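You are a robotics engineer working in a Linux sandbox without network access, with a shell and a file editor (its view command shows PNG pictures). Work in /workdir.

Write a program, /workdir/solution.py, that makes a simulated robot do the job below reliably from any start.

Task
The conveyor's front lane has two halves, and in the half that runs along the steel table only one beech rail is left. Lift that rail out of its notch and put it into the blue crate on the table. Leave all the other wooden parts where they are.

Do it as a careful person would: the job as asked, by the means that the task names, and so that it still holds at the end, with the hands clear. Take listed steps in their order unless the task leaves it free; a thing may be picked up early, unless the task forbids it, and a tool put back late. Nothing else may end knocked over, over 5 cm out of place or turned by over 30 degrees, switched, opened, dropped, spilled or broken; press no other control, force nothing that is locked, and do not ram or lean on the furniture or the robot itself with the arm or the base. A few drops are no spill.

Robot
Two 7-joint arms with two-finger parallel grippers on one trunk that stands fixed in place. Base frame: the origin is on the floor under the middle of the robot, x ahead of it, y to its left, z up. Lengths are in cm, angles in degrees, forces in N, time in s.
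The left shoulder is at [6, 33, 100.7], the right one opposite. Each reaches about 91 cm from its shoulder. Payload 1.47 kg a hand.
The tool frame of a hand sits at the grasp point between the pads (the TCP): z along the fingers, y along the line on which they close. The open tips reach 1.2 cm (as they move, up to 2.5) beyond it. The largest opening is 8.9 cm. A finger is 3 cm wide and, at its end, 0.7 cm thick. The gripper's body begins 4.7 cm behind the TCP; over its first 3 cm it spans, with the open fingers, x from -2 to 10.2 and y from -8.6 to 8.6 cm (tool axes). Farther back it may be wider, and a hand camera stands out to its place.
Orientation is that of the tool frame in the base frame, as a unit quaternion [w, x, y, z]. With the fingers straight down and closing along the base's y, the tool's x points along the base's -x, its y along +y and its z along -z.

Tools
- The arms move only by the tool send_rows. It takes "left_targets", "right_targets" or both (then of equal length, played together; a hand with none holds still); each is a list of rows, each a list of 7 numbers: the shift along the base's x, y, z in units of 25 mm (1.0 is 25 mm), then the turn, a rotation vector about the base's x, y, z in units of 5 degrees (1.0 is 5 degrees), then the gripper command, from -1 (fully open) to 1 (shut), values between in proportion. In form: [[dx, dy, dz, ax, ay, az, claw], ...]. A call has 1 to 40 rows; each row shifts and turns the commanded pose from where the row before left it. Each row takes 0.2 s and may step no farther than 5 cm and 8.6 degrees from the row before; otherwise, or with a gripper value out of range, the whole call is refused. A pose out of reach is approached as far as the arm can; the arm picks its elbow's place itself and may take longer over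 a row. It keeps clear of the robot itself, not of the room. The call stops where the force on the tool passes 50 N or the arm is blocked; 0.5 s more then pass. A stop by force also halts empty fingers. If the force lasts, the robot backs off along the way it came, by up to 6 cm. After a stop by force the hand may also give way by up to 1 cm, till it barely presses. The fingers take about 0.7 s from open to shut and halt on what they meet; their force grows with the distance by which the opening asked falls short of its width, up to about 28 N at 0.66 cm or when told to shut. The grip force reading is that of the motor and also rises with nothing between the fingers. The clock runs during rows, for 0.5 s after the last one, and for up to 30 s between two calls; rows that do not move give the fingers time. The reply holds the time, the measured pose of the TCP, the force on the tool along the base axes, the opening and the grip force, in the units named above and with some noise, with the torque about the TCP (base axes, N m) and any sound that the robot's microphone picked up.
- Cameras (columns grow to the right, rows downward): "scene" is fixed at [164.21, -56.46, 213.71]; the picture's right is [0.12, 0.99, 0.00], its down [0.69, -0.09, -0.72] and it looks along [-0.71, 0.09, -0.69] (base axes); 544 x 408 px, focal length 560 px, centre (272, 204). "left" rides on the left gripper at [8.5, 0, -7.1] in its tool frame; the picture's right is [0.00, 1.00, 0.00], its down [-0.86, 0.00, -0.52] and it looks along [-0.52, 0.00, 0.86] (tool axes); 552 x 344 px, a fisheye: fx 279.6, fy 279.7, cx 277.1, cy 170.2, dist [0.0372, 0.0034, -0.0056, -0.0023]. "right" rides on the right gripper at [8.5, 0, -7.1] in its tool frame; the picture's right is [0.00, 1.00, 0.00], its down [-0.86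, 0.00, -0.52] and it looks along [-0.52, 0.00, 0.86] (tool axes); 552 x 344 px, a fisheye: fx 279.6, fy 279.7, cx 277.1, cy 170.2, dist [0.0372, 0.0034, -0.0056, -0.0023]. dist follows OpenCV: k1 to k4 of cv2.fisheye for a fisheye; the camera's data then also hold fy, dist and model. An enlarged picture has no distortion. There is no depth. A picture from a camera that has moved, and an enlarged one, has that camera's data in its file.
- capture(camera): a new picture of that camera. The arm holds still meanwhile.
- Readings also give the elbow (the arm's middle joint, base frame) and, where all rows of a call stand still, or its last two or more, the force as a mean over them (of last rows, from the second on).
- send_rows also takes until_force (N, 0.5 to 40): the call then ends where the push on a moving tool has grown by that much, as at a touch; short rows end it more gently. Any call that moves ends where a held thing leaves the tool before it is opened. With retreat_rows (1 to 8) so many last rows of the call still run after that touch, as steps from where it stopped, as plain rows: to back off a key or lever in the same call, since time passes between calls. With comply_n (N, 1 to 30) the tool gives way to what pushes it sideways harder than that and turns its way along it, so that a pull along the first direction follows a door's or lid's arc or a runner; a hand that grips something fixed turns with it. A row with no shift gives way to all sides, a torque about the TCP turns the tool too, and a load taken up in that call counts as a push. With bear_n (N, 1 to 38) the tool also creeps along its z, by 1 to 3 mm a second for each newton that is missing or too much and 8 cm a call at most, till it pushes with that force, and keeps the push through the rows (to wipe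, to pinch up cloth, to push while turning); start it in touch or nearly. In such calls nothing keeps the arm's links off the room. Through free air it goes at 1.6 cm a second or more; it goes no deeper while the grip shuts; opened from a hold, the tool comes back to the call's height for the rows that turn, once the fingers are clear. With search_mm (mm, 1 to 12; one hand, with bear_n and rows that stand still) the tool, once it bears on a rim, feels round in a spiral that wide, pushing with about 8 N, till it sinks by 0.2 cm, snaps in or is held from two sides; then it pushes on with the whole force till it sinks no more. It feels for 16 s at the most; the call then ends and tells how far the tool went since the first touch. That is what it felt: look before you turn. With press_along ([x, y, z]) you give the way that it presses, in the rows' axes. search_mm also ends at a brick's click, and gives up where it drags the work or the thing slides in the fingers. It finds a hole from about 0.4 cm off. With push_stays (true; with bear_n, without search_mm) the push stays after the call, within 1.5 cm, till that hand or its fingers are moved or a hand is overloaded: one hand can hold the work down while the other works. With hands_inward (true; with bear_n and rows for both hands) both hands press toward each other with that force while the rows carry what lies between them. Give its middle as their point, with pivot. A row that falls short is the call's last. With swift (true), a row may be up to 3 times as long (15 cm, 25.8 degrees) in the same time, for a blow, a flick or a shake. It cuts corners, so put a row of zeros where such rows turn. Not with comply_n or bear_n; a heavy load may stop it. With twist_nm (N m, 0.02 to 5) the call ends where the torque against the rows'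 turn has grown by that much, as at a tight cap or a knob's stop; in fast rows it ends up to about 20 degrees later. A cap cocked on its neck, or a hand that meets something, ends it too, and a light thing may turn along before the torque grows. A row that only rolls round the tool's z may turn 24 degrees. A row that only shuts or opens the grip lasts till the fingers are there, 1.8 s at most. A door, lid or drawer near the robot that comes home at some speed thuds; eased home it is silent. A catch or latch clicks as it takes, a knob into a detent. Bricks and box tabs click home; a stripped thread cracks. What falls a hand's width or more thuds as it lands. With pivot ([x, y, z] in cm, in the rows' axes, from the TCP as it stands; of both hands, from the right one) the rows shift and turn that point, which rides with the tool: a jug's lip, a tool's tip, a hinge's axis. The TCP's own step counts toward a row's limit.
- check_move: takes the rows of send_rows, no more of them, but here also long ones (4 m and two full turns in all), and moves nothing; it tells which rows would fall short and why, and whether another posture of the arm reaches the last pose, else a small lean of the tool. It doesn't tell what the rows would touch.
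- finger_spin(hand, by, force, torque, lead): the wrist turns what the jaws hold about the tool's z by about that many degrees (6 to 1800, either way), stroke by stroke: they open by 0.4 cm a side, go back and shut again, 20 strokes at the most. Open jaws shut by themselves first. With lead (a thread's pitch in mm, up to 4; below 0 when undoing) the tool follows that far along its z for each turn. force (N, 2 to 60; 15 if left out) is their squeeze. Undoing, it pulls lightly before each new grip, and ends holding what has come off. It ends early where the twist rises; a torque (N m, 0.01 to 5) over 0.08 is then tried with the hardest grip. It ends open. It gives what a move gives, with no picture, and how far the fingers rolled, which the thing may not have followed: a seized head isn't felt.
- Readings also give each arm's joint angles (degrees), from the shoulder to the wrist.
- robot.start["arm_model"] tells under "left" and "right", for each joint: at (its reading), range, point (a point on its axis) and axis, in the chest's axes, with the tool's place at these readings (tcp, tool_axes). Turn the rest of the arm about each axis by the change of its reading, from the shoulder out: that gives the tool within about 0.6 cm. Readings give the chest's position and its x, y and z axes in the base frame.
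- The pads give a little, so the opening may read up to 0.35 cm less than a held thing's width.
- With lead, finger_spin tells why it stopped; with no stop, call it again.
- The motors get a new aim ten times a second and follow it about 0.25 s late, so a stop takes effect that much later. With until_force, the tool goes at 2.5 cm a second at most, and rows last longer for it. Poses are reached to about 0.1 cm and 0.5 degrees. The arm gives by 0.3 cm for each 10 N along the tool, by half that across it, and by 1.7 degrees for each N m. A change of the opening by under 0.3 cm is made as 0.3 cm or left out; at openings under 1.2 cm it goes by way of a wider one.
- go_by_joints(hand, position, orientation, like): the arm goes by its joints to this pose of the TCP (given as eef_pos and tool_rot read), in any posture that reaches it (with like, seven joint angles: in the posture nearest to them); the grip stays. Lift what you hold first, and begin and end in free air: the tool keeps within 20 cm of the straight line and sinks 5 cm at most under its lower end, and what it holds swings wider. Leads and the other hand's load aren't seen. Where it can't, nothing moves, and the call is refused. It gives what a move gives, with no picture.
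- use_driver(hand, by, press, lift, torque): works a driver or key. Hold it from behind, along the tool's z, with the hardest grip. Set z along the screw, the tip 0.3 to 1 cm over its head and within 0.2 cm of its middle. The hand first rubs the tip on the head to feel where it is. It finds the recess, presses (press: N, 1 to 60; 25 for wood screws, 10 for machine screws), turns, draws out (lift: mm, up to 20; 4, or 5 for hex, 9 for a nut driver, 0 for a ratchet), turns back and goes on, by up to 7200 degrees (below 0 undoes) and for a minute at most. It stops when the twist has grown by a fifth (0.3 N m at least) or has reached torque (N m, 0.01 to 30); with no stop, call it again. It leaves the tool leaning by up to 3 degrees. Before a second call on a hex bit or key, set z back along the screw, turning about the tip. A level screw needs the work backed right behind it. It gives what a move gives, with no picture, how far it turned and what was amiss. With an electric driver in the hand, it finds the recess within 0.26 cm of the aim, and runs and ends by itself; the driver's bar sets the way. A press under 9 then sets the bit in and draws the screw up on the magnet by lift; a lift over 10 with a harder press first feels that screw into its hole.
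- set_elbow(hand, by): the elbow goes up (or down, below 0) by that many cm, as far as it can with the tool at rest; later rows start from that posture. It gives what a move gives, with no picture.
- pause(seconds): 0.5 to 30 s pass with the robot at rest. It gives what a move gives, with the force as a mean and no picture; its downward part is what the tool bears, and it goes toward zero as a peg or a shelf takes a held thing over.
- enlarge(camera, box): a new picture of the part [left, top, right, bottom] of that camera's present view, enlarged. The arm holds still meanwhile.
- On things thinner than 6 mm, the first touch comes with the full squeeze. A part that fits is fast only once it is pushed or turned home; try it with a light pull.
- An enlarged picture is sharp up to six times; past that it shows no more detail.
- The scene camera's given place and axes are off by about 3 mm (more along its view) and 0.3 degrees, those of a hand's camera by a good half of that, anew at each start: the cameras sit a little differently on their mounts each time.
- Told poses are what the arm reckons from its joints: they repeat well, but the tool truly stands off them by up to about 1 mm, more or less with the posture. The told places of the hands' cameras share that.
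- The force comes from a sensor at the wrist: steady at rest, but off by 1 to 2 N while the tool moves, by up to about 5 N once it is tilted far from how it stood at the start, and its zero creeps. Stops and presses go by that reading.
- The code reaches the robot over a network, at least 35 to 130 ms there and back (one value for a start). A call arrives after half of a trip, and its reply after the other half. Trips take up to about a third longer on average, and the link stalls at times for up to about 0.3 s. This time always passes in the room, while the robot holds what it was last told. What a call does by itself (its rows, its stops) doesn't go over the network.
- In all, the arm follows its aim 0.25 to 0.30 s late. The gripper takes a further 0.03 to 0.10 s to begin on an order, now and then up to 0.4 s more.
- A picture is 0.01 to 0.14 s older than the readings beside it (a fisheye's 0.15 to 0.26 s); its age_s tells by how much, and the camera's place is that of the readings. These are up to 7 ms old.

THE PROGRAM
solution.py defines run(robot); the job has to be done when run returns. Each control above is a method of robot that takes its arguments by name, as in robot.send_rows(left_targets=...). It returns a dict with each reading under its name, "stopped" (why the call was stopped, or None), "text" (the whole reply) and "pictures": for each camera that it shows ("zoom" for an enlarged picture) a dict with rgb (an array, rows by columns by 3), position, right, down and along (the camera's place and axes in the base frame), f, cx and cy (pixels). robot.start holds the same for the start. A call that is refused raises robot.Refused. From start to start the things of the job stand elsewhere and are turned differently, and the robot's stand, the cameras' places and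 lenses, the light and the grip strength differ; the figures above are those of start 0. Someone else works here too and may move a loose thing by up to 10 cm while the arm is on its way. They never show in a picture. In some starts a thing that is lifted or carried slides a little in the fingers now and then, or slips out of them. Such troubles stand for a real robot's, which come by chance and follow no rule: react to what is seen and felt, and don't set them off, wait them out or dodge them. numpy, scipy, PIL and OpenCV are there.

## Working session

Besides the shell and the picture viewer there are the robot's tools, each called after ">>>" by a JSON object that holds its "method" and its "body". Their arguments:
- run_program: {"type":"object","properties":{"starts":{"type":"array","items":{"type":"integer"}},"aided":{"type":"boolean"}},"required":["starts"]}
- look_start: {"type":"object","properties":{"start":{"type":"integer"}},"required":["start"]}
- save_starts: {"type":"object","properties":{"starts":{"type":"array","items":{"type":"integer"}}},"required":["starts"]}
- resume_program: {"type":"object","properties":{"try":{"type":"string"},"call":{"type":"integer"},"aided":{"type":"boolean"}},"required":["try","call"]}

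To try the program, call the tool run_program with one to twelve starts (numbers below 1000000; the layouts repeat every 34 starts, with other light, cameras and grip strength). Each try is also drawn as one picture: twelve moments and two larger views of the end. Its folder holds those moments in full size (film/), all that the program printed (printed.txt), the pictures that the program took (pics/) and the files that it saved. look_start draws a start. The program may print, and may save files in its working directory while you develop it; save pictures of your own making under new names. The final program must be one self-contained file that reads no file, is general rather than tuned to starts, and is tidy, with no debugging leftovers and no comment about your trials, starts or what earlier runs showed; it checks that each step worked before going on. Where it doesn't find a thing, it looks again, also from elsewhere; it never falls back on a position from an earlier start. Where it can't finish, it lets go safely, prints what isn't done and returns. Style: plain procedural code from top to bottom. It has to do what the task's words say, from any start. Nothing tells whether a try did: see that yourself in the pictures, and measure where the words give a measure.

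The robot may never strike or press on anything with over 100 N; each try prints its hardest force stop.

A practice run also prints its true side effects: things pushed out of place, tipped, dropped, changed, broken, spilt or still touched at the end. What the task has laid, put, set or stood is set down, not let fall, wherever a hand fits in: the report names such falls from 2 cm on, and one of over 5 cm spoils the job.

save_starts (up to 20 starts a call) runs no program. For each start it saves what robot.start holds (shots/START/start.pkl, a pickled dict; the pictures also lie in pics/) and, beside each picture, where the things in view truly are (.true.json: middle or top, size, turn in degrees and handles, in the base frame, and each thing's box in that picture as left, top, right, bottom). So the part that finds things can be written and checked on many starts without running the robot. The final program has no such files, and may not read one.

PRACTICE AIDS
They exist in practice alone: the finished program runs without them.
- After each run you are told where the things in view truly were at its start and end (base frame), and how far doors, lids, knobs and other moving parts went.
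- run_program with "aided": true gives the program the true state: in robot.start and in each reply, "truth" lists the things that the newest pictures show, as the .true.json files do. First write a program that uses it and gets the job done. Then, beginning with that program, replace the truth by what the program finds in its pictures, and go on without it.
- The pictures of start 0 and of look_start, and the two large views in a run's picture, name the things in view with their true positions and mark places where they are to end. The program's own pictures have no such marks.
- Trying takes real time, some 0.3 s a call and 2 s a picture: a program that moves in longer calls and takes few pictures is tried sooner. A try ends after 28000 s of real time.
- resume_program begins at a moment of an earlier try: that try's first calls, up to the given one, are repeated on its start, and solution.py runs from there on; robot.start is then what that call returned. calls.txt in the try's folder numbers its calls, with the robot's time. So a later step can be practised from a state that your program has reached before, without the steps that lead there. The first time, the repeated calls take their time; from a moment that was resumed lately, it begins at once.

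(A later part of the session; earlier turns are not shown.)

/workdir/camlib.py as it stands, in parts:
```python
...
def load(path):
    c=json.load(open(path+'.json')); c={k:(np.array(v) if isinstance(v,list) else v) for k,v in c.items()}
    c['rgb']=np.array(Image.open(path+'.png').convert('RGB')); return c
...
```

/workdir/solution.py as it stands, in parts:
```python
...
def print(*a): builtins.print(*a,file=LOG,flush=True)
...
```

```bash
cd /workdir && cat solution.py && cat devlib.py camlib.py kin.py t5.py mont.py
```

```text
import numpy as np, cv2, pickle
from scipy.spatial.transform import Rotation as Rot

import builtins
LOG=open('log.txt','w')
def print(*a): builtins.print(*a,file=LOG,flush=True)
def q2R(q): return Rot.from_quat([q[1],q[2],q[3],q[0]]).as_matrix()
def R2q(R):
    q=Rot.from_matrix(R).as_quat(); return [float(q[3]),float(q[0]),float(q[1]),float(q[2])]
def rot(axis,deg):
    a=np.array(axis,float); return Rot.from_rotvec(a/np.linalg.norm(a)*np.radians(deg)).as_matrix()
DOWN=np.diag([-1.,1,-1])
def pose(st,h): return np.array(st[h+'_eef_pos'],float), q2R(st[h+'_tool_rot'])
def rows_to(p0,R0,p1,R1,claw,step=3.0,turn=7.0):
    d=np.array(p1)-p0; rv=np.degrees(Rot.from_matrix(R1@R0.T).as_rotvec())
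    n=int(max(1,np.ceil(np.linalg.norm(d)/step),np.ceil(np.linalg.norm(rv)/turn)))
    return [[*map(float,d/n/2.5),*map(float,rv/n/5),float(claw)] for _ in range(n)]
def move(robot,st,h,p,R,claw,step=3.0,turn=7.0,**kw):
    p0,R0=pose(st,h)
    rows=rows_to(p0,R0,p,R,claw,step,turn)
    for i in range(0,len(rows),40):
        st=robot.send_rows(**{h+'_targets':rows[i:i+40]},**kw)
    p2,R2=pose(st,h)
    print('move',h,np.round(p,1),'err',np.round(p2-p,2),round(np.degrees(Rot.from_matrix(R2@R.T).magnitude()),1),'stop',st['stopped'],'F',st[h+'_contact_force'],'gap',st[h+'_finger_gap'],st[h+'_grasp_force'],'q',st[h+'_joint angles'],'t',st['time'])
    return st
SEEN={}
def truth(st,name):
    for t in st['truth']: SEEN[t['name']]=t
    return SEEN.get(name)
    for t in st['truth']['things'] if isinstance(st['truth'],dict) else st['truth']:
        if t['name']==name: return t
FLIP=np.diag([-1.,-1,1])
def claw(g): return 1-2*g/8.9
def unwind(robot,st,h):
    m=robot.start['arm_model'][h]; a=np.array(m['axis'][6]); t=-st[h+'_joint angles'][6]
    n=int(np.ceil(abs(t)/20))
    z=pose(st,h)[1][:,2]; z=z*np.sign(z@a)
    return robot.send_rows(**{h+'_targets':[[0,0,0,*map(float,z*t/n/5),-1]]*n})
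def grip(robot,h,c,n=3):
    st=robot.send_rows(**{h+'_targets':[[0,0,0,0,0,0,c]]*n}); print('grip',h,c,st[h+'_finger_gap'],st[h+'_grasp_force'],st[h+'_contact_force'],st[h+'_ft_torque'],st['stopped']); return st
def log(st,h=None):
    r=truth(st,'short beech rail'); k=truth(st,'good crate')
    print('   truth',r and (r['centre'],r['yaw'],r['tilt']),k and (k['top'],k['yaw']))
    if h and r:
        p,R=pose(st,h); print('   in hand',np.round(R.T@(np.array(r['centre'])-p),2))
    if 'sound' in st['text'] or 'heard' in st['text']: print([l for l in st['text'].split('\n') if 'sound' in l or 'heard' in l])
def run(robot):
    st=robot.start; log(st); robot.capture(camera='scene')
    r=truth(st,'short beech rail'); c=np.array(r['centre']); Z=rot([0,0,1],r['yaw'])
    u,v,w=Z.T
    st=unwind(robot,st,'left'); st=unwind(robot,st,'right')
    h='left'
    R=Z@DOWN@FLIP
    st=move(robot,st,h,c+Z@[-3.6,0,22],rot(v,-31)@R,-1); st={**st,**robot.capture(camera=h)}; log(st)
    c=np.array(truth(st,'short beech rail')['centre'])
    Rg=rot(u,-45)@R; g=c-6.5*u-0.8*Rg[:,2]
    st=move(robot,st,h,g-9*Rg[:,2],Rg,claw(4.2)); st={**st,**robot.capture(camera=h)}; log(st)
    st=move(robot,st,h,g,Rg,claw(4.2),step=1,until_force=6); log(st)
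    st=grip(robot,h,1); st={**st,**robot.capture(camera=h)}; log(st,h)
    st=move(robot,st,h,g+[0,0,5],Rg,1,step=1); log(st,h)
    st=move(robot,st,h,g+[0,0,6]-4*u,Rg,1,step=1); log(st,h)
    st=move(robot,st,h,g+[0,0,22]-5*u,Rg,1); log(st,h)
    H=np.array([60,0,100.]); Rl=rot([1,0,0],-45)@DOWN@FLIP; Rr=rot([1,0,0],45)@DOWN@FLIP
    st=move(robot,st,h,H-[6.5,0,0]-1.2*Rl[:,2],Rl,1); st={**st,**robot.capture(camera=h)}; log(st,h)
    if st['left_finger_gap']<1: builtins.print('LOST'); robot.capture(camera='scene'); return
    c=np.array(truth(st,'short beech rail')['centre'])
    h='right'; g=c+[0.5,0,0]-0.3*Rr[:,2]
    st=move(robot,st,h,g-12*Rr[:,2],Rr,claw(7)); st={**st,**robot.capture(camera=h)}; log(st,'left')
    st=move(robot,st,h,g,Rr,claw(7),step=1,until_force=6); log(st,'left')
    st=grip(robot,h,1); robot.capture(camera='scene'); st={**st,**robot.capture(camera=h)}; log(st,h)
    st=grip(robot,'left',claw(5)); log(st,h)
    p,R=pose(st,'left'); st=move(robot,st,'left',p-12*R[:,2],R,claw(5)); log(st,h)
    st=move(robot,st,'left',[42,28,112],DOWN@FLIP,-1); log(st,h)
    k=truth(st,'good crate'); y=(k['yaw']+90)%180-90; Rk=rot(w,y)@DOWN@FLIP; k=np.array(k['top'])
    st=move(robot,st,h,k+[0,0,23],Rk,1); st={**st,**robot.capture(camera=h)}; log(st,h)
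    k=truth(st,'good crate'); y=(k['yaw']+90)%180-90; Rk=rot(w,y)@DOWN@FLIP; k=np.array(k['top'])
    st=move(robot,st,h,k+[0,0,22]+Rk[:,0],Rk,1); log(st,h)
    st=move(robot,st,h,k+[0,0,5]+Rk[:,0],Rk,1,step=2); log(st,h)
    st=move(robot,st,h,k+[0,0,1.5]+Rk[:,0],Rk,1,step=.3,until_force=4); log(st,h)
    st=grip(robot,h,claw(6.5)); log(st,h)
    st=move(robot,st,h,k+[0,0,22],Rk,claw(6.5)); st={**st,**robot.capture(camera=h)}; log(st,h)
import numpy as np, cv2, pickle
from scipy.spatial.transform import Rotation as Rot

def q2R(q): return Rot.from_quat([q[1],q[2],q[3],q[0]]).as_matrix()
def R2q(R):
    q=Rot.from_matrix(R).as_quat(); return [float(q[3]),float(q[0]),float(q[1]),float(q[2])]
def rot(axis,deg):
    a=np.array(axis,float); return Rot.from_rotvec(a/np.linalg.norm(a)*np.radians(deg)).as_matrix()
DOWN=np.diag([-1.,1,-1])
def pose(st,h): return np.array(st[h+'_eef_pos'],float), q2R(st[h+'_tool_rot'])
def rows_to(p0,R0,p1,R1,claw,step=3.0,turn=7.0):
    d=np.array(p1)-p0; rv=np.degrees(Rot.from_matrix(R1@R0.T).as_rotvec())
    n=int(max(1,np.ceil(np.linalg.norm(d)/step),np.ceil(np.linalg.norm(rv)/turn)))
    return [[*map(float,d/n/2.5),*map(float,rv/n/5),float(claw)] for _ in range(n)]
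def move(robot,st,h,p,R,claw,step=3.0,turn=7.0,**kw):
    p0,R0=pose(st,h)
    rows=rows_to(p0,R0,p,R,claw,step,turn)
    for i in range(0,len(rows),40):
        st=robot.send_rows(**{h+'_targets':rows[i:i+40]},**kw)
    p2,R2=pose(st,h)
    print('move',h,np.round(p,1),'err',np.round(p2-p,2),round(np.degrees(Rot.from_matrix(R2@R.T).magnitude()),1),'stop',st['stopped'],'F',st[h+'_contact_force'],'gap',st[h+'_finger_gap'],st[h+'_grasp_force'],'q',st[h+'_joint angles'],'t',st['time'])
    return st
def truth(st,name):
    for t in st['truth']['things'] if isinstance(st['truth'],dict) else st['truth']:
        if t['name']==name: return t
import numpy as np, cv2, json
from PIL import Image
def load(path):
    c=json.load(open(path+'.json')); c={k:(np.array(v) if isinstance(v,list) else v) for k,v in c.items()}
    c['rgb']=np.array(Image.open(path+'.png').convert('RGB')); return c
def project(c,P):
    d=np.asarray(P,float)-c['position']; x,y,z=d@c['right'],d@c['down'],d@c['along']
    if c.get('model')=='fisheye':
        r=np.hypot(x,y)+1e-9; t=np.arctan2(r,z); k=c['dist']; t2=t*t
        s=t*(1+t2*(k[0]+t2*(k[1]+t2*(k[2]+t2*k[3]))))/r
    else: s=1/np.maximum(z,1e-3)
    return np.stack([c['cx']+c['f']*x*s,c['cy']+c.get('fy',c['f'])*y*s],-1)
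def ray(c,px):
    x=(px[0]-c['cx'])/c['f']; y=(px[1]-c['cy'])/c.get('fy',c['f'])
    if c.get('model')=='fisheye':
        td=np.hypot(x,y); t=td; k=c['dist']
        for _ in range(20): t=td/(1+k[0]*t**2+k[1]*t**4+k[2]*t**6+k[3]*t**8)
        x,y,z=x/td*np.sin(t),y/td*np.sin(t),np.cos(t)
    else: z=1
    d=x*c['right']+y*c['down']+z*c['along']; return d/np.linalg.norm(d)
def tri(obs):
    A=np.zeros((3,3));b=np.zeros(3)
    for p,d in obs:
        M=np.eye(3)-np.outer(d,d);A+=M;b+=M@p
    X=np.linalg.solve(A,b); return X,[round(float(np.linalg.norm(np.cross(X-p,d))),2) for p,d in obs]
import numpy as np, pickle, json
from scipy.spatial.transform import Rotation as Rot
from scipy.optimize import least_squares
from devlib import *
def rv(a,t):
    K=np.array([[0,-a[2],a[1]],[a[2],0,-a[0]],[-a[1],a[0],0]]); return np.eye(3)+np.sin(t)*K+(1-np.cos(t))*K@K
def fk(m,q):
    R=np.eye(3);t=np.zeros(3);pts=[]
    for a,p,q0,qi in zip(m['axis'],m['point'],m['at'],q):
        a=np.array(a);a/=np.linalg.norm(a);p=np.array(p);pts.append(R@p+t+[0,0,100.7])
        Ri=rv(a,np.radians(qi-q0)); t=R@(p-Ri@p)+t; R=R@Ri
    return R@np.array(m['tcp'])+t+[0,0,100.7],R@np.array(m['tool_axes']).T,pts
def ik(m,p,R,q0):
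    lo,hi=np.array(m['range']).T
    def f(q):
        a,b,_=fk(m,q); return np.r_[a-p,Rot.from_matrix(b@R.T).as_rotvec()*30,(q-q0)*0.001]
    r=least_squares(f,np.clip(q0,lo+2.1,hi-2.1),bounds=(lo+2,hi-2))
    return r.x,np.linalg.norm(r.fun[:6])
def path(m,q,ways,show=True):
    for n,p,R in ways:
        p0,R0,_=fk(m,q); w=Rot.from_matrix(R@R0.T).as_rotvec(); worst=0
        for s in np.linspace(0,1,9)[1:]:
            q,e=ik(m,p0+s*(p-p0),Rot.from_rotvec(w*s).as_matrix()@R0,q); worst=max(worst,e)
        if show: print('   ',n,round(e,2),round(worst,2),np.round(q).astype(int),'elbow',np.round(fk(m,q)[2][3]))
    return q
if __name__=='__main__':
    for s in [1,4,8,7,15,23]:
        d=pickle.load(open(f'shots/{s}/start.pkl','rb')); t=json.load(open(f'shots/{s}/pics/000_scene.true.json'))['things']
        c=np.array(t[0]['centre']);Z=rot([0,0,1],t[0]['yaw']);u,v,w=Z.T
        print(s,c,t[1])
        m=d['arm_model']['left']
        R=Z@DOWN; Rg=rot(u,-45)@R; g=c-6*u
        H=np.array([58,0,100.]);Rh=rot([1,0,0],-45)@DOWN
        path(m,np.array(m['at']),[('look',c+Z@[-6,0,22],R),('pre',g-8*Rg[:,2],Rg),('grip',g,Rg),('up',g+[0,0,5],Rg),('out',g-6*u+[0,0,22],Rg),('hand',H-[6,0,0],Rh)])
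        print('  flipped')
        F=rot([0,0,1],180)
        path(m,np.array(m['at']),[('look',c+Z@[-6,0,22],R),('l2',c+Z@[-6,0,22],rot(w,90)@R),('pre',g-8*Rg[:,2],Rg@F),('grip',g,Rg@F),('up',g+[0,0,5],Rg@F),('out',g-6*u+[0,0,22],Rg@F),('hand',H-[6,0,0],Rh@F)])
        m=d['arm_model']['right']; Rr=rot([1,0,0],45)@DOWN@F
        k=np.array(t[1]['top']); y=(t[1]['yaw']+90)%180-90; Rk=rot(w,y)@DOWN@F
        print('  right')
        path(m,np.array(m['at']),[('turn',np.array([45,-25,115.]),rot(w,-90)@DOWN),('pre',H-10*Rr[:,2],Rr),('take',H,Rr),('over',k+[0,0,22],Rk),('down',k+[0,0,1.5],Rk)])
import pickle,json,sys,time,numpy as np
import part1 as P
from part1 import *
def err(pose,t):
    L=frame(t['centre'])@turn('z',t['yaw']); d=inverse(L)@pose
    if d[0,0]<0: d=d@turn('z',180)
    return np.round(d[:3,3],2), np.round([(np.degrees(np.arctan2(d[2,1],d[1,1]))+90)%180-90,np.degrees(np.arcsin(d[2,0])),bearing(d[:3,0])],1)
if __name__=='__main__':
  for s in map(int,sys.argv[1:]):
    d=pickle.load(open(f'shots/{s}/start.pkl','rb')); t=json.load(open(f'shots/{s}/pics/000_scene.true.json'))['things']
    views=[make_view(p) for p in d['pictures'].values()]
    t0=time.time(); c=find_crate(views); t1=time.time()
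    out=f'{s:2d} crate '
    if c is not None:
        e=err(c,{'centre':np.array(t[1]['top'])+[0,0,7.3],'yaw':t[1]['yaw']}); out+=f"{e[0][:2]} {e[1][2]} {outline_match(views,c[None],CRATE_EDGES,blue_edge,4)[0]:.2f}"
    bars=[level_frame(b,np.zeros(3)) for b in wooden_bars(views,(30,0),85,[LANE_HEIGHT],12)]; t2=time.time()
    ln=np.array([loneness(views,b) for b in bars]); k=ln.argmax()
    r,sc=fit_rail(views,bars[k]); t3=time.time()
    print(out,'| bar',k,round(bar_match(views,bars[k][None])[0],2),np.round(np.sort(ln)[::-1][:2],2),'fit',*err(r,t[0]),round(sc,2),np.round([t1-t0,t2-t1,t3-t2],1))
import sys,glob
from PIL import Image, ImageDraw
def mont(files,out,cols=3,w=552):
    ims=[Image.open(f).convert('RGB') for f in files]
    ims=[i.resize((w,int(i.height*w/i.width)),Image.LANCZOS) for i in ims]
    h=max(i.height for i in ims); W=Image.new('RGB',(w*cols,h*((len(ims)+cols-1)//cols)))
    for k,(i,f) in enumerate(zip(ims,files)):
        ImageDraw.Draw(i).text((3,3),f.replace('runs/','').replace('pics/',''),fill=(255,0,255)); W.paste(i,(w*(k%cols),h*(k//cols)))
    W.save(out)
if __name__=='__main__':
    mont(sys.argv[3:],'/workdir/pics/'+sys.argv[1]+'.png',int(sys.argv[2]))
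```

```bash
cd /workdir && ls runs runs/009* runs/009_start18/pics 2>/dev/null | head -120; cat runs/009_start18/log.txt | cut -c1-220; cat runs/009_start18/calls.txt | head -50
```

```text
runs:
002_start1
004_start1
005_start1
006_start1
007_start0
007_start10
007_start11
007_start12
007_start2
007_start3
007_start4
007_start5
007_start6
007_start7
007_start8
007_start9
008_start13
008_start14
008_start15
008_start16
008_start17
008_start18
008_start19
008_start20
008_start21
008_start22
008_start23
008_start24
009_start13
009_start18
009_start24
009_start25
009_start26
009_start27
009_start28
009_start29
009_start30
009_start31
009_start32
009_start33

runs/009_start13:
calls.txt
film
film.png
log.txt
pics
printed.txt
solution.py

runs/009_start18:
calls.txt
film
film.png
log.txt
pics
printed.txt
solution.py

runs/009_start18/pics:
000_left.json
000_left.png
000_right.json
000_right.png
000_scene.json
000_scene.png
001_scene.json
001_scene.png
006_left.json
006_left.png
008_left.json
008_left.png
012_left.json
012_left.png
018_left.json
018_left.png
021_right.json
021_right.png
025_scene.json
025_scene.png
026_right.json
026_right.png
032_right.json
032_right.png
040_right.json
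040_right.png

runs/009_start24:
calls.txt
film
film.png
log.txt
pics
printed.txt
solution.py

runs/009_start25:
calls.txt
film
film.png
log.txt
pics
printed.txt
solution.py

runs/009_start26:
calls.txt
film
film.png
log.txt
pics
printed.txt
solution.py

runs/009_start27:
calls.txt
film
film.png
log.txt
   truth ([62.4, 28.9, 72.8], 45.0, 45) ([59.2, -37.5, 75.2], -147.0)
move left [59.9 26.4 94.8] err [-0.03 -0.03 -0.02] 0.4 stop None F [-0.3, -0.3, 0.5] gap 8.88 0.0 q [6.8, 6.0, 8.7, 119.6, -40.4, 45.7, 87.4] t 7.8
   truth ([62.4, 28.9, 72.8], 45.0, 45) ([59.2, -37.5, 75.2], -147.0)
move left [52.9 29.2 79.7] err [ 0.01 -0.13  0.05] 0.6 stop None F [0.5, 0.3, 0.6] gap 4.16 0.1 q [-28.3, 13.8, 25.6, 139.9, 98.6, 27.2, -52.3] t 10.3
   truth ([62.4, 28.9, 72.8], 45.0, 45) ([59.2, -37.5, 75.2], -147.0)
move left [57.4 24.7 73.4] err [-0.1   0.08 -0.01] 0.3 stop None F [0.6, 0.2, 0.5] gap 4.16 0.0 q [-20.1, 31.9, 24.1, 126.0, 111.2, 20.7, -65.1] t 14.8
   truth ([62.4, 28.9, 72.8], 45.0, 45) ([59.2, -37.5, 75.2], -147.0)
grip left 1 1.79 27.9 [-0.3, -0.5, 3.5] [-0.03, 0.08, -0.07] None
   truth ([62.4, 28.9, 72.8], 45.0, 45) ([59.2, -37.5, 75.2], -147.0)
   in hand [ 6.5  -0.07  0.86]
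move left [57.4 24.7 78.4] err [-0.08  0.06 -0.14] 0.3 stop None F [0.4, 0.4, -1.1] gap 1.79 27.9 q [-21.5, 23.3, 26.5, 129.8, 103.0, 20.3, -52.6] t 18.3
   truth ([63.1, 28.2, 76.6], 37.0, 45) ([59.2, -37.5, 75.2], -147.0)
   in hand [6.52 0.03 2.31]
move left [54.6 21.9 79.4] err [ 0.03 -0.05  0.03] 0.2 stop None F [0.7, -0.2, -0.8] gap 1.79 28.0 q [-19.3, 18.2, 28.5, 134.6, 111.3, 19.6, -56.2] t 19.9
   truth ([60.4, 25.3, 77.7], 37.0, 45) ([59.2, -37.5, 75.2], -147.0)
   in hand [ 6.54 -0.05  2.38]
move left [53.9 21.2 95.4] err [-0.01 -0.06 -0.02] 0.4 stop None F [0.6, -0.3, -1.6] gap 1.79 21.6 q [-24.8, -11.1, 32.4, 140.8, 76.4, 31.7, -8.6] t 21.9
   truth ([60.4, 19.9, 90.0], -2.0, 44) ([59.2, -37.5, 75.2], -147.0)
   in hand [3.81 0.06 7.64]
move left [ 53.5   0.8 100.8] err [0.1  0.19 0.02] 0.3 stop None F [0.6, 0.1, -1.2] gap 1.79 27.6 q [-14.9, 9.5, 38.4, 112.2, 47.4, 51.3, -5.4] t 24.0
   truth ([57.1, -4.8, 95.0], -49.0, 45) ([59.2, -37.5, 75.2], -147.0)
   in hand [ 3.46 -0.02  8.3 ]
move right [ 57.6 -13.5 103.7] err [-0.05  0.08  0.1 ] 0.3 stop None F [-0.2, -0.9, -0.3] gap 6.99 0.0 q [30.7, 10.0, -28.7, 103.8, 52.6, 73.8, -16.0] t 27.6
   truth ([57.1, -4.8, 95.1], -49.0, 45) ([59.2, -37.5, 75.2], -147.0)
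   in hand [3.54 0.01 8.22]
move right [57.6 -5.  95.2] err [-0.06 -1.37  1.39] 0.6 stop stopped in row 13 (right hand): the force on the tool changed by as much as was asked; the commanded pose now lies on the row's line, as far along as the tool 
   truth ([57.2, -4.3, 94.7], -48.0, 46) ([59.2, -37.5, 75.2], -147.0)
   in hand [ 3.51 -0.09  8.18]
grip right 1 0.0 22.8 [-0.4, -2.8, 4.9] [0.23, 0.05, 0.06] None
   truth ([57.2, -4.2, 94.5], -48.0, 47) ([59.2, -37.5, 75.2], -147.0)
   in hand [-0.37  0.08  3.32]
grip left -0.12359550561797739 5.04 0.0 [0.5, 0.2, 0.4] [0.02, 0.05, -0.04] None
   truth ([46.6, -38.3, 1.0], -32.0, 178) ([59.2, -37.5, 75.2], -147.0)
   in hand [-11.01  90.08  45.2 ]
['heard: thud, thud']
move left [ 53.5   9.6 109.1] err [ 0.03 -0.01  0.22] 1.0 stop None F [0.6, 0.2, 0.1] gap 5.04 0.1 q [-22.1, -0.1, 31.7, 107.1, 46.9, 70.6, -4.7] t 39.3
   truth ([46.6, -38.3, 0.9], -33.0, 180) ([59.2, -37.5, 75.2], -147.0)
   in hand [-11.01  90.14  45.27]
move left [ 42  28 112] err [0.01 0.   0.  ] 0.4 stop None F [0.1, -0.2, 0.1] gap 8.88 0.1 q [-29.1, -24.5, 27.9, 112.2, 11.2, 90.1, -3.6] t 41.7
   truth ([46.6, -38.3, 0.9], -33.0, 180) ([59.2, -37.5, 75.2], -147.0)
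   in hand [-11.01  90.15  45.26]
move right [ 59.2 -37.5  98.2] err [-0.08 -0.11  0.04] 0.3 stop None F [-0.1, -0.5, 0.0] gap 0.0 22.3 q [27.7, 14.0, -36.6, 100.0, 9.3, 68.8, -44.4] t 44.7
   truth ([46.6, -38.3, 0.9], -33.0, 180) ([59.2, -37.5, 75.2], -147.0)
   in hand [-11.37  -5.95  97.3 ]
move right [ 60.  -37.   97.2] err [ 0.1  -0.01  0.  ] 0.3 stop None F [0.1, -0.3, -0.1] gap 0.0 22.9 q [27.2, 16.8, -35.9, 98.3, 10.5, 68.6, -44.3] t 45.8
   truth ([46.6, -38.3, 0.9], -33.0, 180) ([59.2, -37.5, 75.2], -147.0)
   in hand [-11.78  -5.94  96.36]
move right [ 60.  -37.   80.2] err [0.02 0.05 0.05] 0.3 stop None F [-0.1, 0.0, 0.4] gap 0.0 22.9 q [23.9, 29.8, -30.5, 110.5, 20.5, 44.9, -50.9] t 48.2
   truth ([46.6, -38.3, 0.9], -33.0, 180) ([59.2, -37.5, 75.2], -147.0)
   in hand [-12.11  -6.51  79.31]
move right [ 60.  -37.   76.7] err [-0.06  0.06  0.94] 0.3 stop stopped in row 11 (right hand): the force on the tool changed by as much as was asked; the commanded pose now lies on the row's line, as far along as the to
   truth ([46.6, -38.3, 0.9], -33.0, 180) ([59.2, -37.5, 75.2], -147.0)
   in hand [-12.04  -6.45  76.7 ]
grip right -0.4606741573033708 6.47 0.0 [-0.2, 0.0, 0.2] [0.0, -0.03, 0.01] None
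   truth ([46.6, -38.3, 0.9], -33.0, 180) ([59.2, -37.5, 75.2], -147.0)
   in hand [-12.02  -6.1   76.73]
move right [ 59.2 -37.5  97.2] err [-0.02 -0.05  0.12] 0.2 stop None F [-0.1, 0.1, 0.7] gap 6.47 0.2 q [25.4, 14.1, -33.7, 101.1, 8.4, 67.3, -43.7] t 55.7
   truth ([46.6, -38.3, 0.9], -33.0, 180) ([59.2, -37.5, 75.2], -147.0)
   in hand [-10.92  -6.39  96.41]
1 0.1 s capture
2 2.4 s send_rows
3 4.5 s send_rows
4 7.8 s send_rows
5 7.9 s capture
6 10.3 s send_rows
7 10.5 s capture
8 14.8 s send_rows
9 16.5 s send_rows
10 16.6 s capture
11 18.3 s send_rows
12 19.9 s send_rows
13 21.9 s send_rows
14 24.0 s send_rows
15 24.1 s capture
16 27.6 s send_rows
17 27.8 s capture
18 33.0 s send_rows
19 34.9 s send_rows
20 35.0 s capture
21 35.1 s capture
22 37.6 s send_rows
23 39.3 s send_rows
24 41.7 s send_rows
25 44.7 s send_rows
26 44.9 s capture
27 45.8 s send_rows
28 48.2 s send_rows
29 51.0 s send_rows
30 53.7 s send_rows
31 55.7 s send_rows
32 55.9 s capture
```

View /workdir/shots/1/pics/000_scene.png

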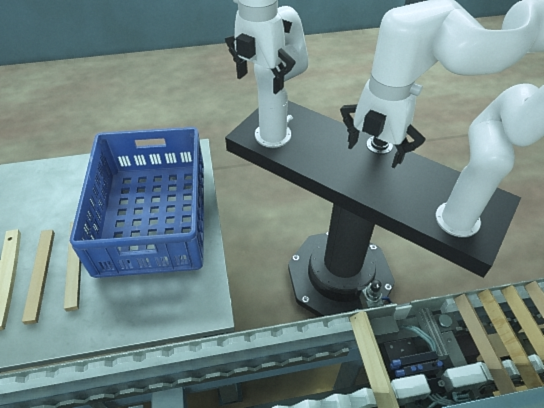

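```bash
cd /workdir && python3 mont.py a 3 runs/009_start18/pics/{000_left,000_right,006_left,008_left,012_left,018_left,021_right,025_scene}.png runs/009_start26/pics/{000_left,000_right,000_scene,006_left}.png
```

```text
(no output)
```

View /workdir/pics/a.png

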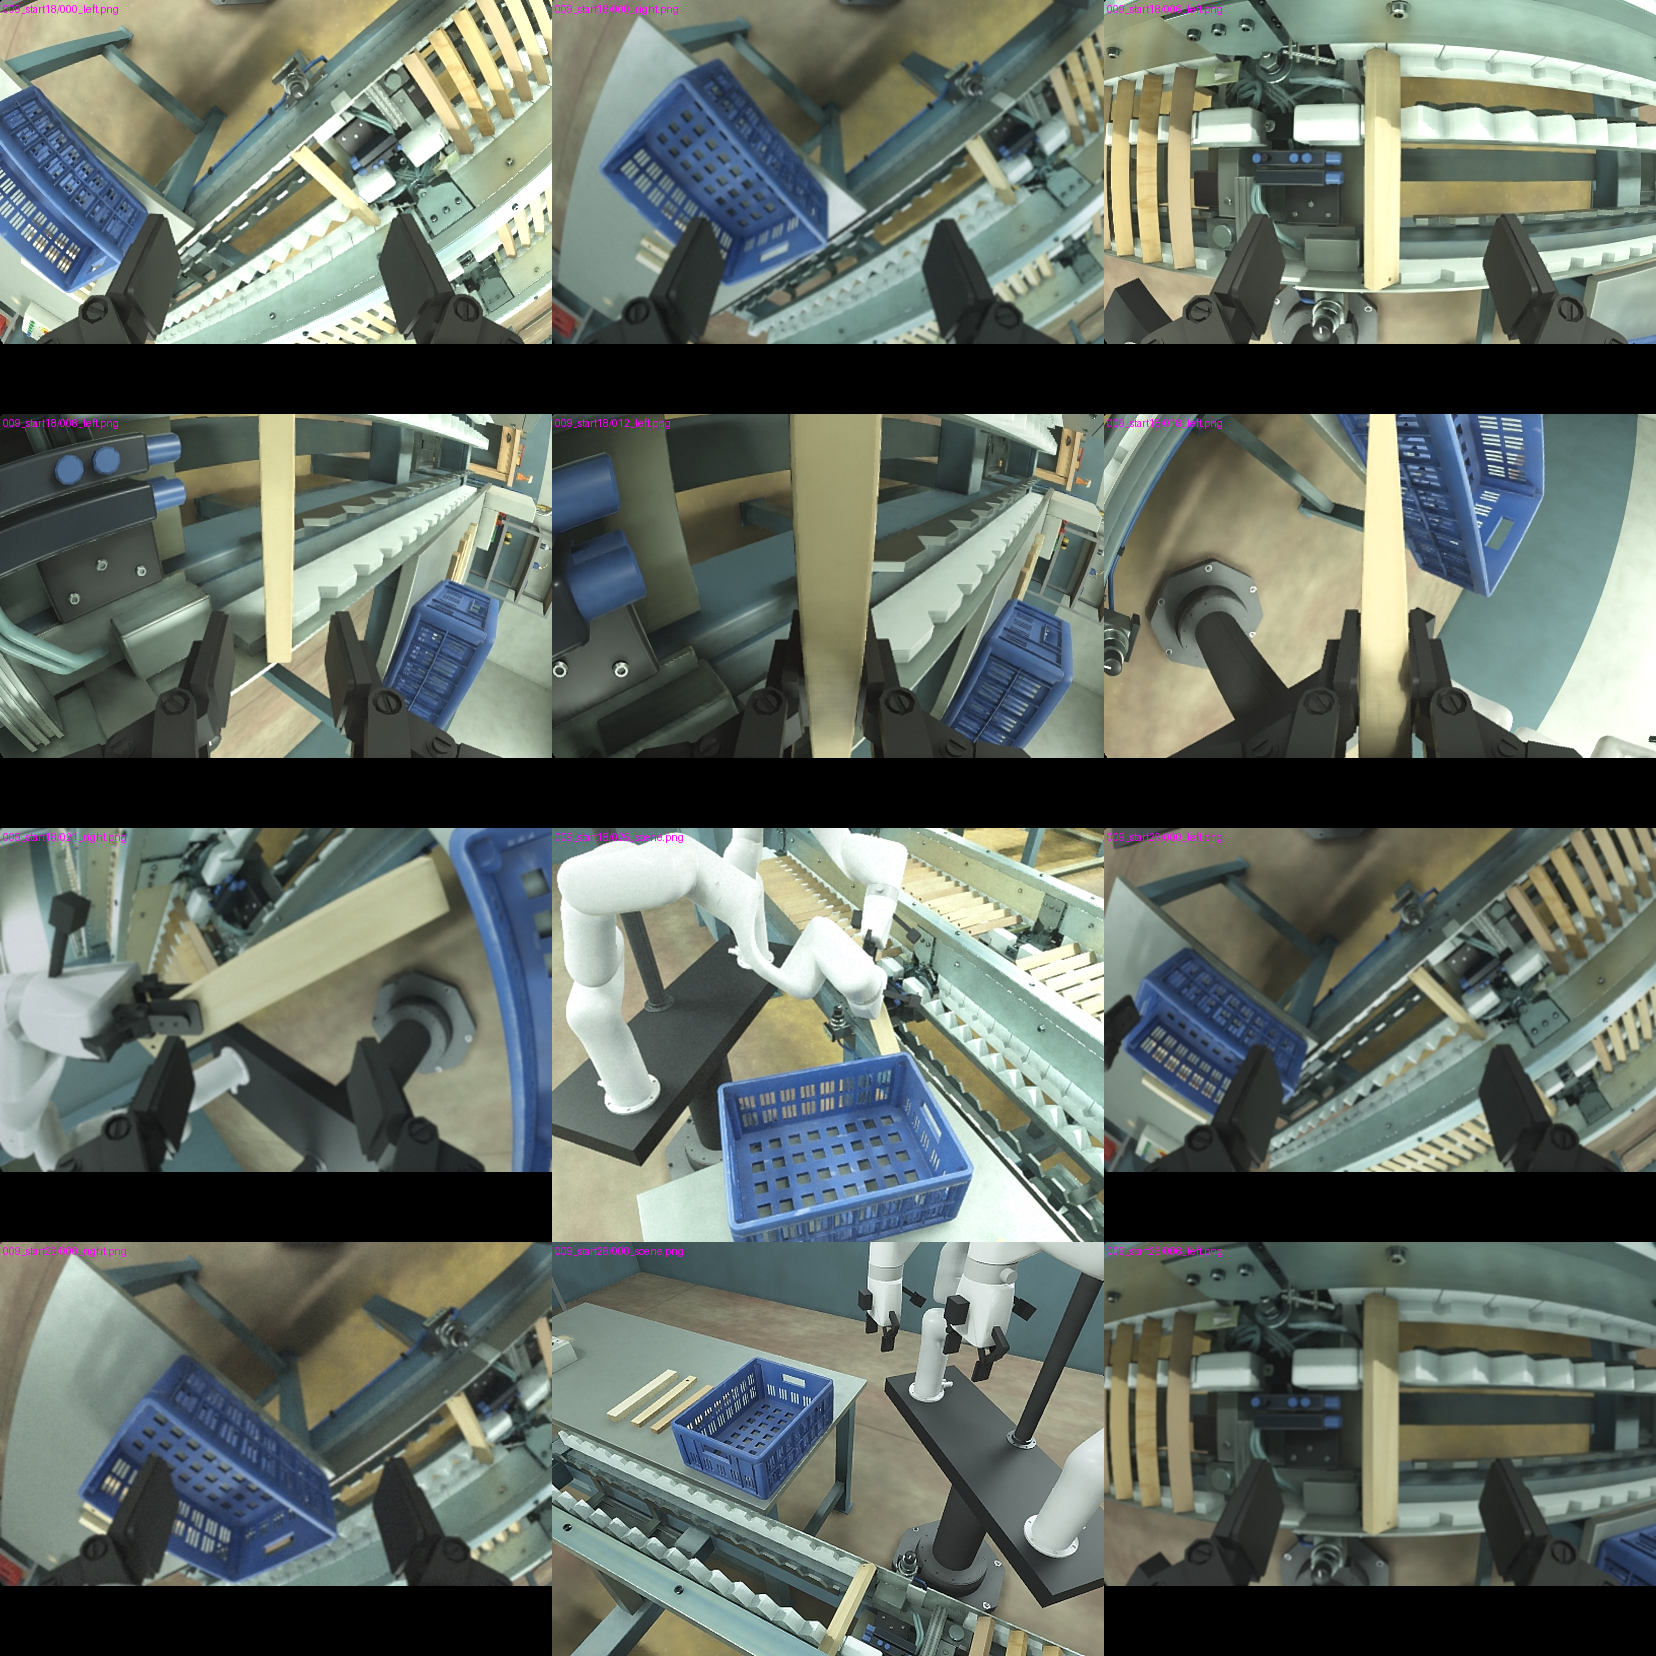

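```bash
cd /workdir && grep -rhi "fall short\|reach" runs/00[245]*/printed.txt | cut -c1-900 | head -12; grep -n "check_move" -r runs/00[245]*/solution.py | head; python3 - <<'E'
import pickle,numpy as np
for s in range(0,34,3):
    d=pickle.load(open(f'shots/{s}/start.pkl','rb'))
    print(s,d['left_eef_pos'],d['left_tool_rot'],d['left_joint angles'][6],d['right_eef_pos'],d['right_tool_rot'],d['right_joint angles'][6],np.round(d['pictures']['scene']['position']))
print(d['arm_model']['left']['range'],d['arm_model']['left']['axis'][6],d['arm_model']['left']['tool_axes'],d['arm_model']['right']['axis'][6]); print(d.keys()); print({k:(v if k!='rgb' else 0) for k,v in d['pictures']['left'].items()})
E
cat sl.sh lg.sh
```

```text
{'stopped': None, 'text': 'left hand would fall short: row 2, 3 (row 2: the arm is stretched; short by 6.0 cm and 0.0 degrees; no clear posture reaches the last pose from here)', 'left hand would fall short': 'row 2, 3 (row 2: the arm is stretched; short by 6.0 cm and 0.0 degrees; no clear posture reaches the last pose from here)', 'truth': [{'name': 'short beech rail', 'centre': [58.9, 32.4, 72.8], 'size': [28.0, 4.2, 1.8], 'yaw': 45.0, 'tilt': 45, 'foot_top_z': [70.7, 74.9]}, {'name': 'good crate', 'top': [56.1, -41.8, 75.2], 'size': [36.2, 26.2], 'yaw': -140.0}, {'name': 'pressure knob', 'centre': [37.6, 22.5, 70.5], 'handles': [[37.6, 22.5, 71.0]], 'moves': 'turns', 'axis': [0.0, 0.0, -1.0], 'pivot': [37.6, 22.5, 66.7], 'now': 1440.0, 'shut_open': [0.0, 1440.0]}, {'name': 'thin beech stretcher', 'centre': [39.0, 52.3, 72.5], 'size': [28.0, 3.2, 1.9], 'yaw': 45.0, 'tilt': 45, 'foot_to
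runs/004_start1/solution.py:39:    print(robot.check_move(left_targets=[[0,-10,0,0,0,0,-1],[0,-10,0,0,0,0,-1],[0,-10,0,0,0,0,-1]]))
0 [31.91, -2.29, 114.9] [0.001, 0.0, 1.0, -0.001] -127.0 [39.08, -43.25, 117.73] [0.0, 0.0, 1.0, 0.0] 143.5 [164. -56. 214.]
3 [34.72, 18.09, 119.49] [0.0, 0.0, 1.0, 0.0] -136.4 [38.04, -9.48, 116.32] [0.0, 0.001, 1.0, -0.001] -142.3 [108.  91. 180.]
6 [35.23, 17.14, 121.75] [0.0, 0.0, 1.0, 0.0] -137.1 [35.49, -16.49, 115.06] [0.0, -0.001, 1.0, 0.0] -138.7 [123.  52. 149.]
9 [36.95, 12.98, 119.27] [0.0, 0.0, 1.0, 0.0] -143.4 [36.36, -14.59, 116.91] [0.0, 0.0, 1.0, 0.0] -140.1 [100. -94. 188.]
12 [34.52, 18.55, 113.78] [0.0, -0.001, 1.0, 0.0] -136.7 [38.35, -7.81, 122.4] [0.0, 0.0, 1.0, -0.001] -142.4 [ 86. -54. 165.]
15 [35.99, 15.47, 117.61] [0.0, -0.001, 1.0, 0.0] -144.6 [37.77, -10.38, 116.71] [0.0, 0.0, 1.0, 0.0] -141.4 [104.  93. 184.]
18 [35.96, 15.41, 114.81] [0.0, 0.0, 1.0, 0.0] -141.5 [36.18, -14.79, 122.02] [-0.001, 0.0, 1.0, 0.0] -139.8 [ 74. -83. 154.]
21 [35.12, 17.34, 118.02] [0.001, 0.0, 1.0, -0.001] -142.0 [34.33, -18.9, 112.35] [0.0, 0.0, 1.0, 0.0] -137.6 [ 81. 121. 222.]
24 [36.16, 14.98, 119.77] [0.0, 0.0, 1.0, 0.0] -137.7 [33.89, -19.54, 118.19] [0.0, -0.001, 1.0, 0.001] -136.7 [110. -66. 152.]
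27 [35.95, 15.52, 121.11] [0.001, -0.001, 1.0, -0.002] -143.1 [34.02, -19.27, 121.2] [0.001, -0.001, 1.0, 0.001] -137.5 [110. -12. 175.]
30 [34.07, 19.26, 112.15] [0.0, 0.0, 1.0, 0.0] -136.4 [37.59, -10.92, 116.55] [0.0, -0.001, 1.0, 0.0] -141.6 [ 67. -76. 142.]
33 [34.72, 18.03, 118.87] [0.0, 0.0, 1.0, 0.0] -141.8 [37.29, -12.03, 119.82] [0.001, -0.001, 1.0, 0.001] -142.1 [ 80.  69. 165.]
[[-175.0, 175.0], [-116.0, 118.0], [-175.0, 175.0], [-3.0, 181.0], [-175.0, 175.0], [-95.0, 178.0], [-175.0, 175.0]] [0.0001, -0.0005, 1.0] [[-1.0, 0.0009, 0.0001], [0.0009, 1.0, 0.0005], [-0.0001, 0.0005, -1.0]] [0.0012, 0.0018, -1.0]
dict_keys(['stopped', 'text', 'time', 'left_eef_pos', 'left_tool_rot', 'left_contact_force', 'left_ft_torque', 'left_finger_gap', 'left_grasp_force', 'left_joint angles', 'left_elbow', 'right_eef_pos', 'right_tool_rot', 'right_contact_force', 'right_ft_torque', 'right_finger_gap', 'right_grasp_force', 'right_joint angles', 'right_elbow', 'chest position', 'chest axes', 'pictures', 'arm_model'])
{'position': array([ 26.18,  18.12, 125.9 ]), 'right': array([2.3e-03, 1.0e+00, 4.0e-04]), 'down': array([ 0.8563, -0.0022,  0.5164]), 'along': array([ 5.164e-01, -8.000e-04, -8.563e-01]), 'f': 279.6, 'cx': 277.1, 'cy': 170.2, 'fy': 279.7, 'dist': array([ 0.0372,  0.0034, -0.0056, -0.0023]), 'model': 'fisheye', 'age_s': 0.19, 'rgb': 0}
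for d in runs/$1_start*; do python3 - $d <<'P'
import sys,re,numpy as np
d=sys.argv[1]; L=open(d+'/log.txt').read().split('\n')
ih=[np.array(l.split('[')[1].strip(']').split(),float) for l in L if 'in hand' in l]
ev=[(i,np.round(b-a,1).tolist()) for i,(a,b) in enumerate(zip(ih,ih[1:])) if np.linalg.norm(b-a)>0.25 and i not in(6,15)]
cr=[l.split(') (')[-1] for l in L if 'truth' in l]
print(d,ev,'crate',cr[0],cr[-1] if cr[-1]!=cr[0] else '',[l[:200] for l in L if 'stop s' in l and 'changed' not in l or 'sound' in l or 'heard' in l])
P
done
grep -vE '^grip' $1/log.txt | sed -E 's/ q \[.*\] t/ t/; s/the commanded pose.* F / F /; s/\) \(\[.*//' | tr -s ' ' | tr -d '\n' | sed 's/move/\n/g' | sed -n "$2" | cut -c1-300; echo
```

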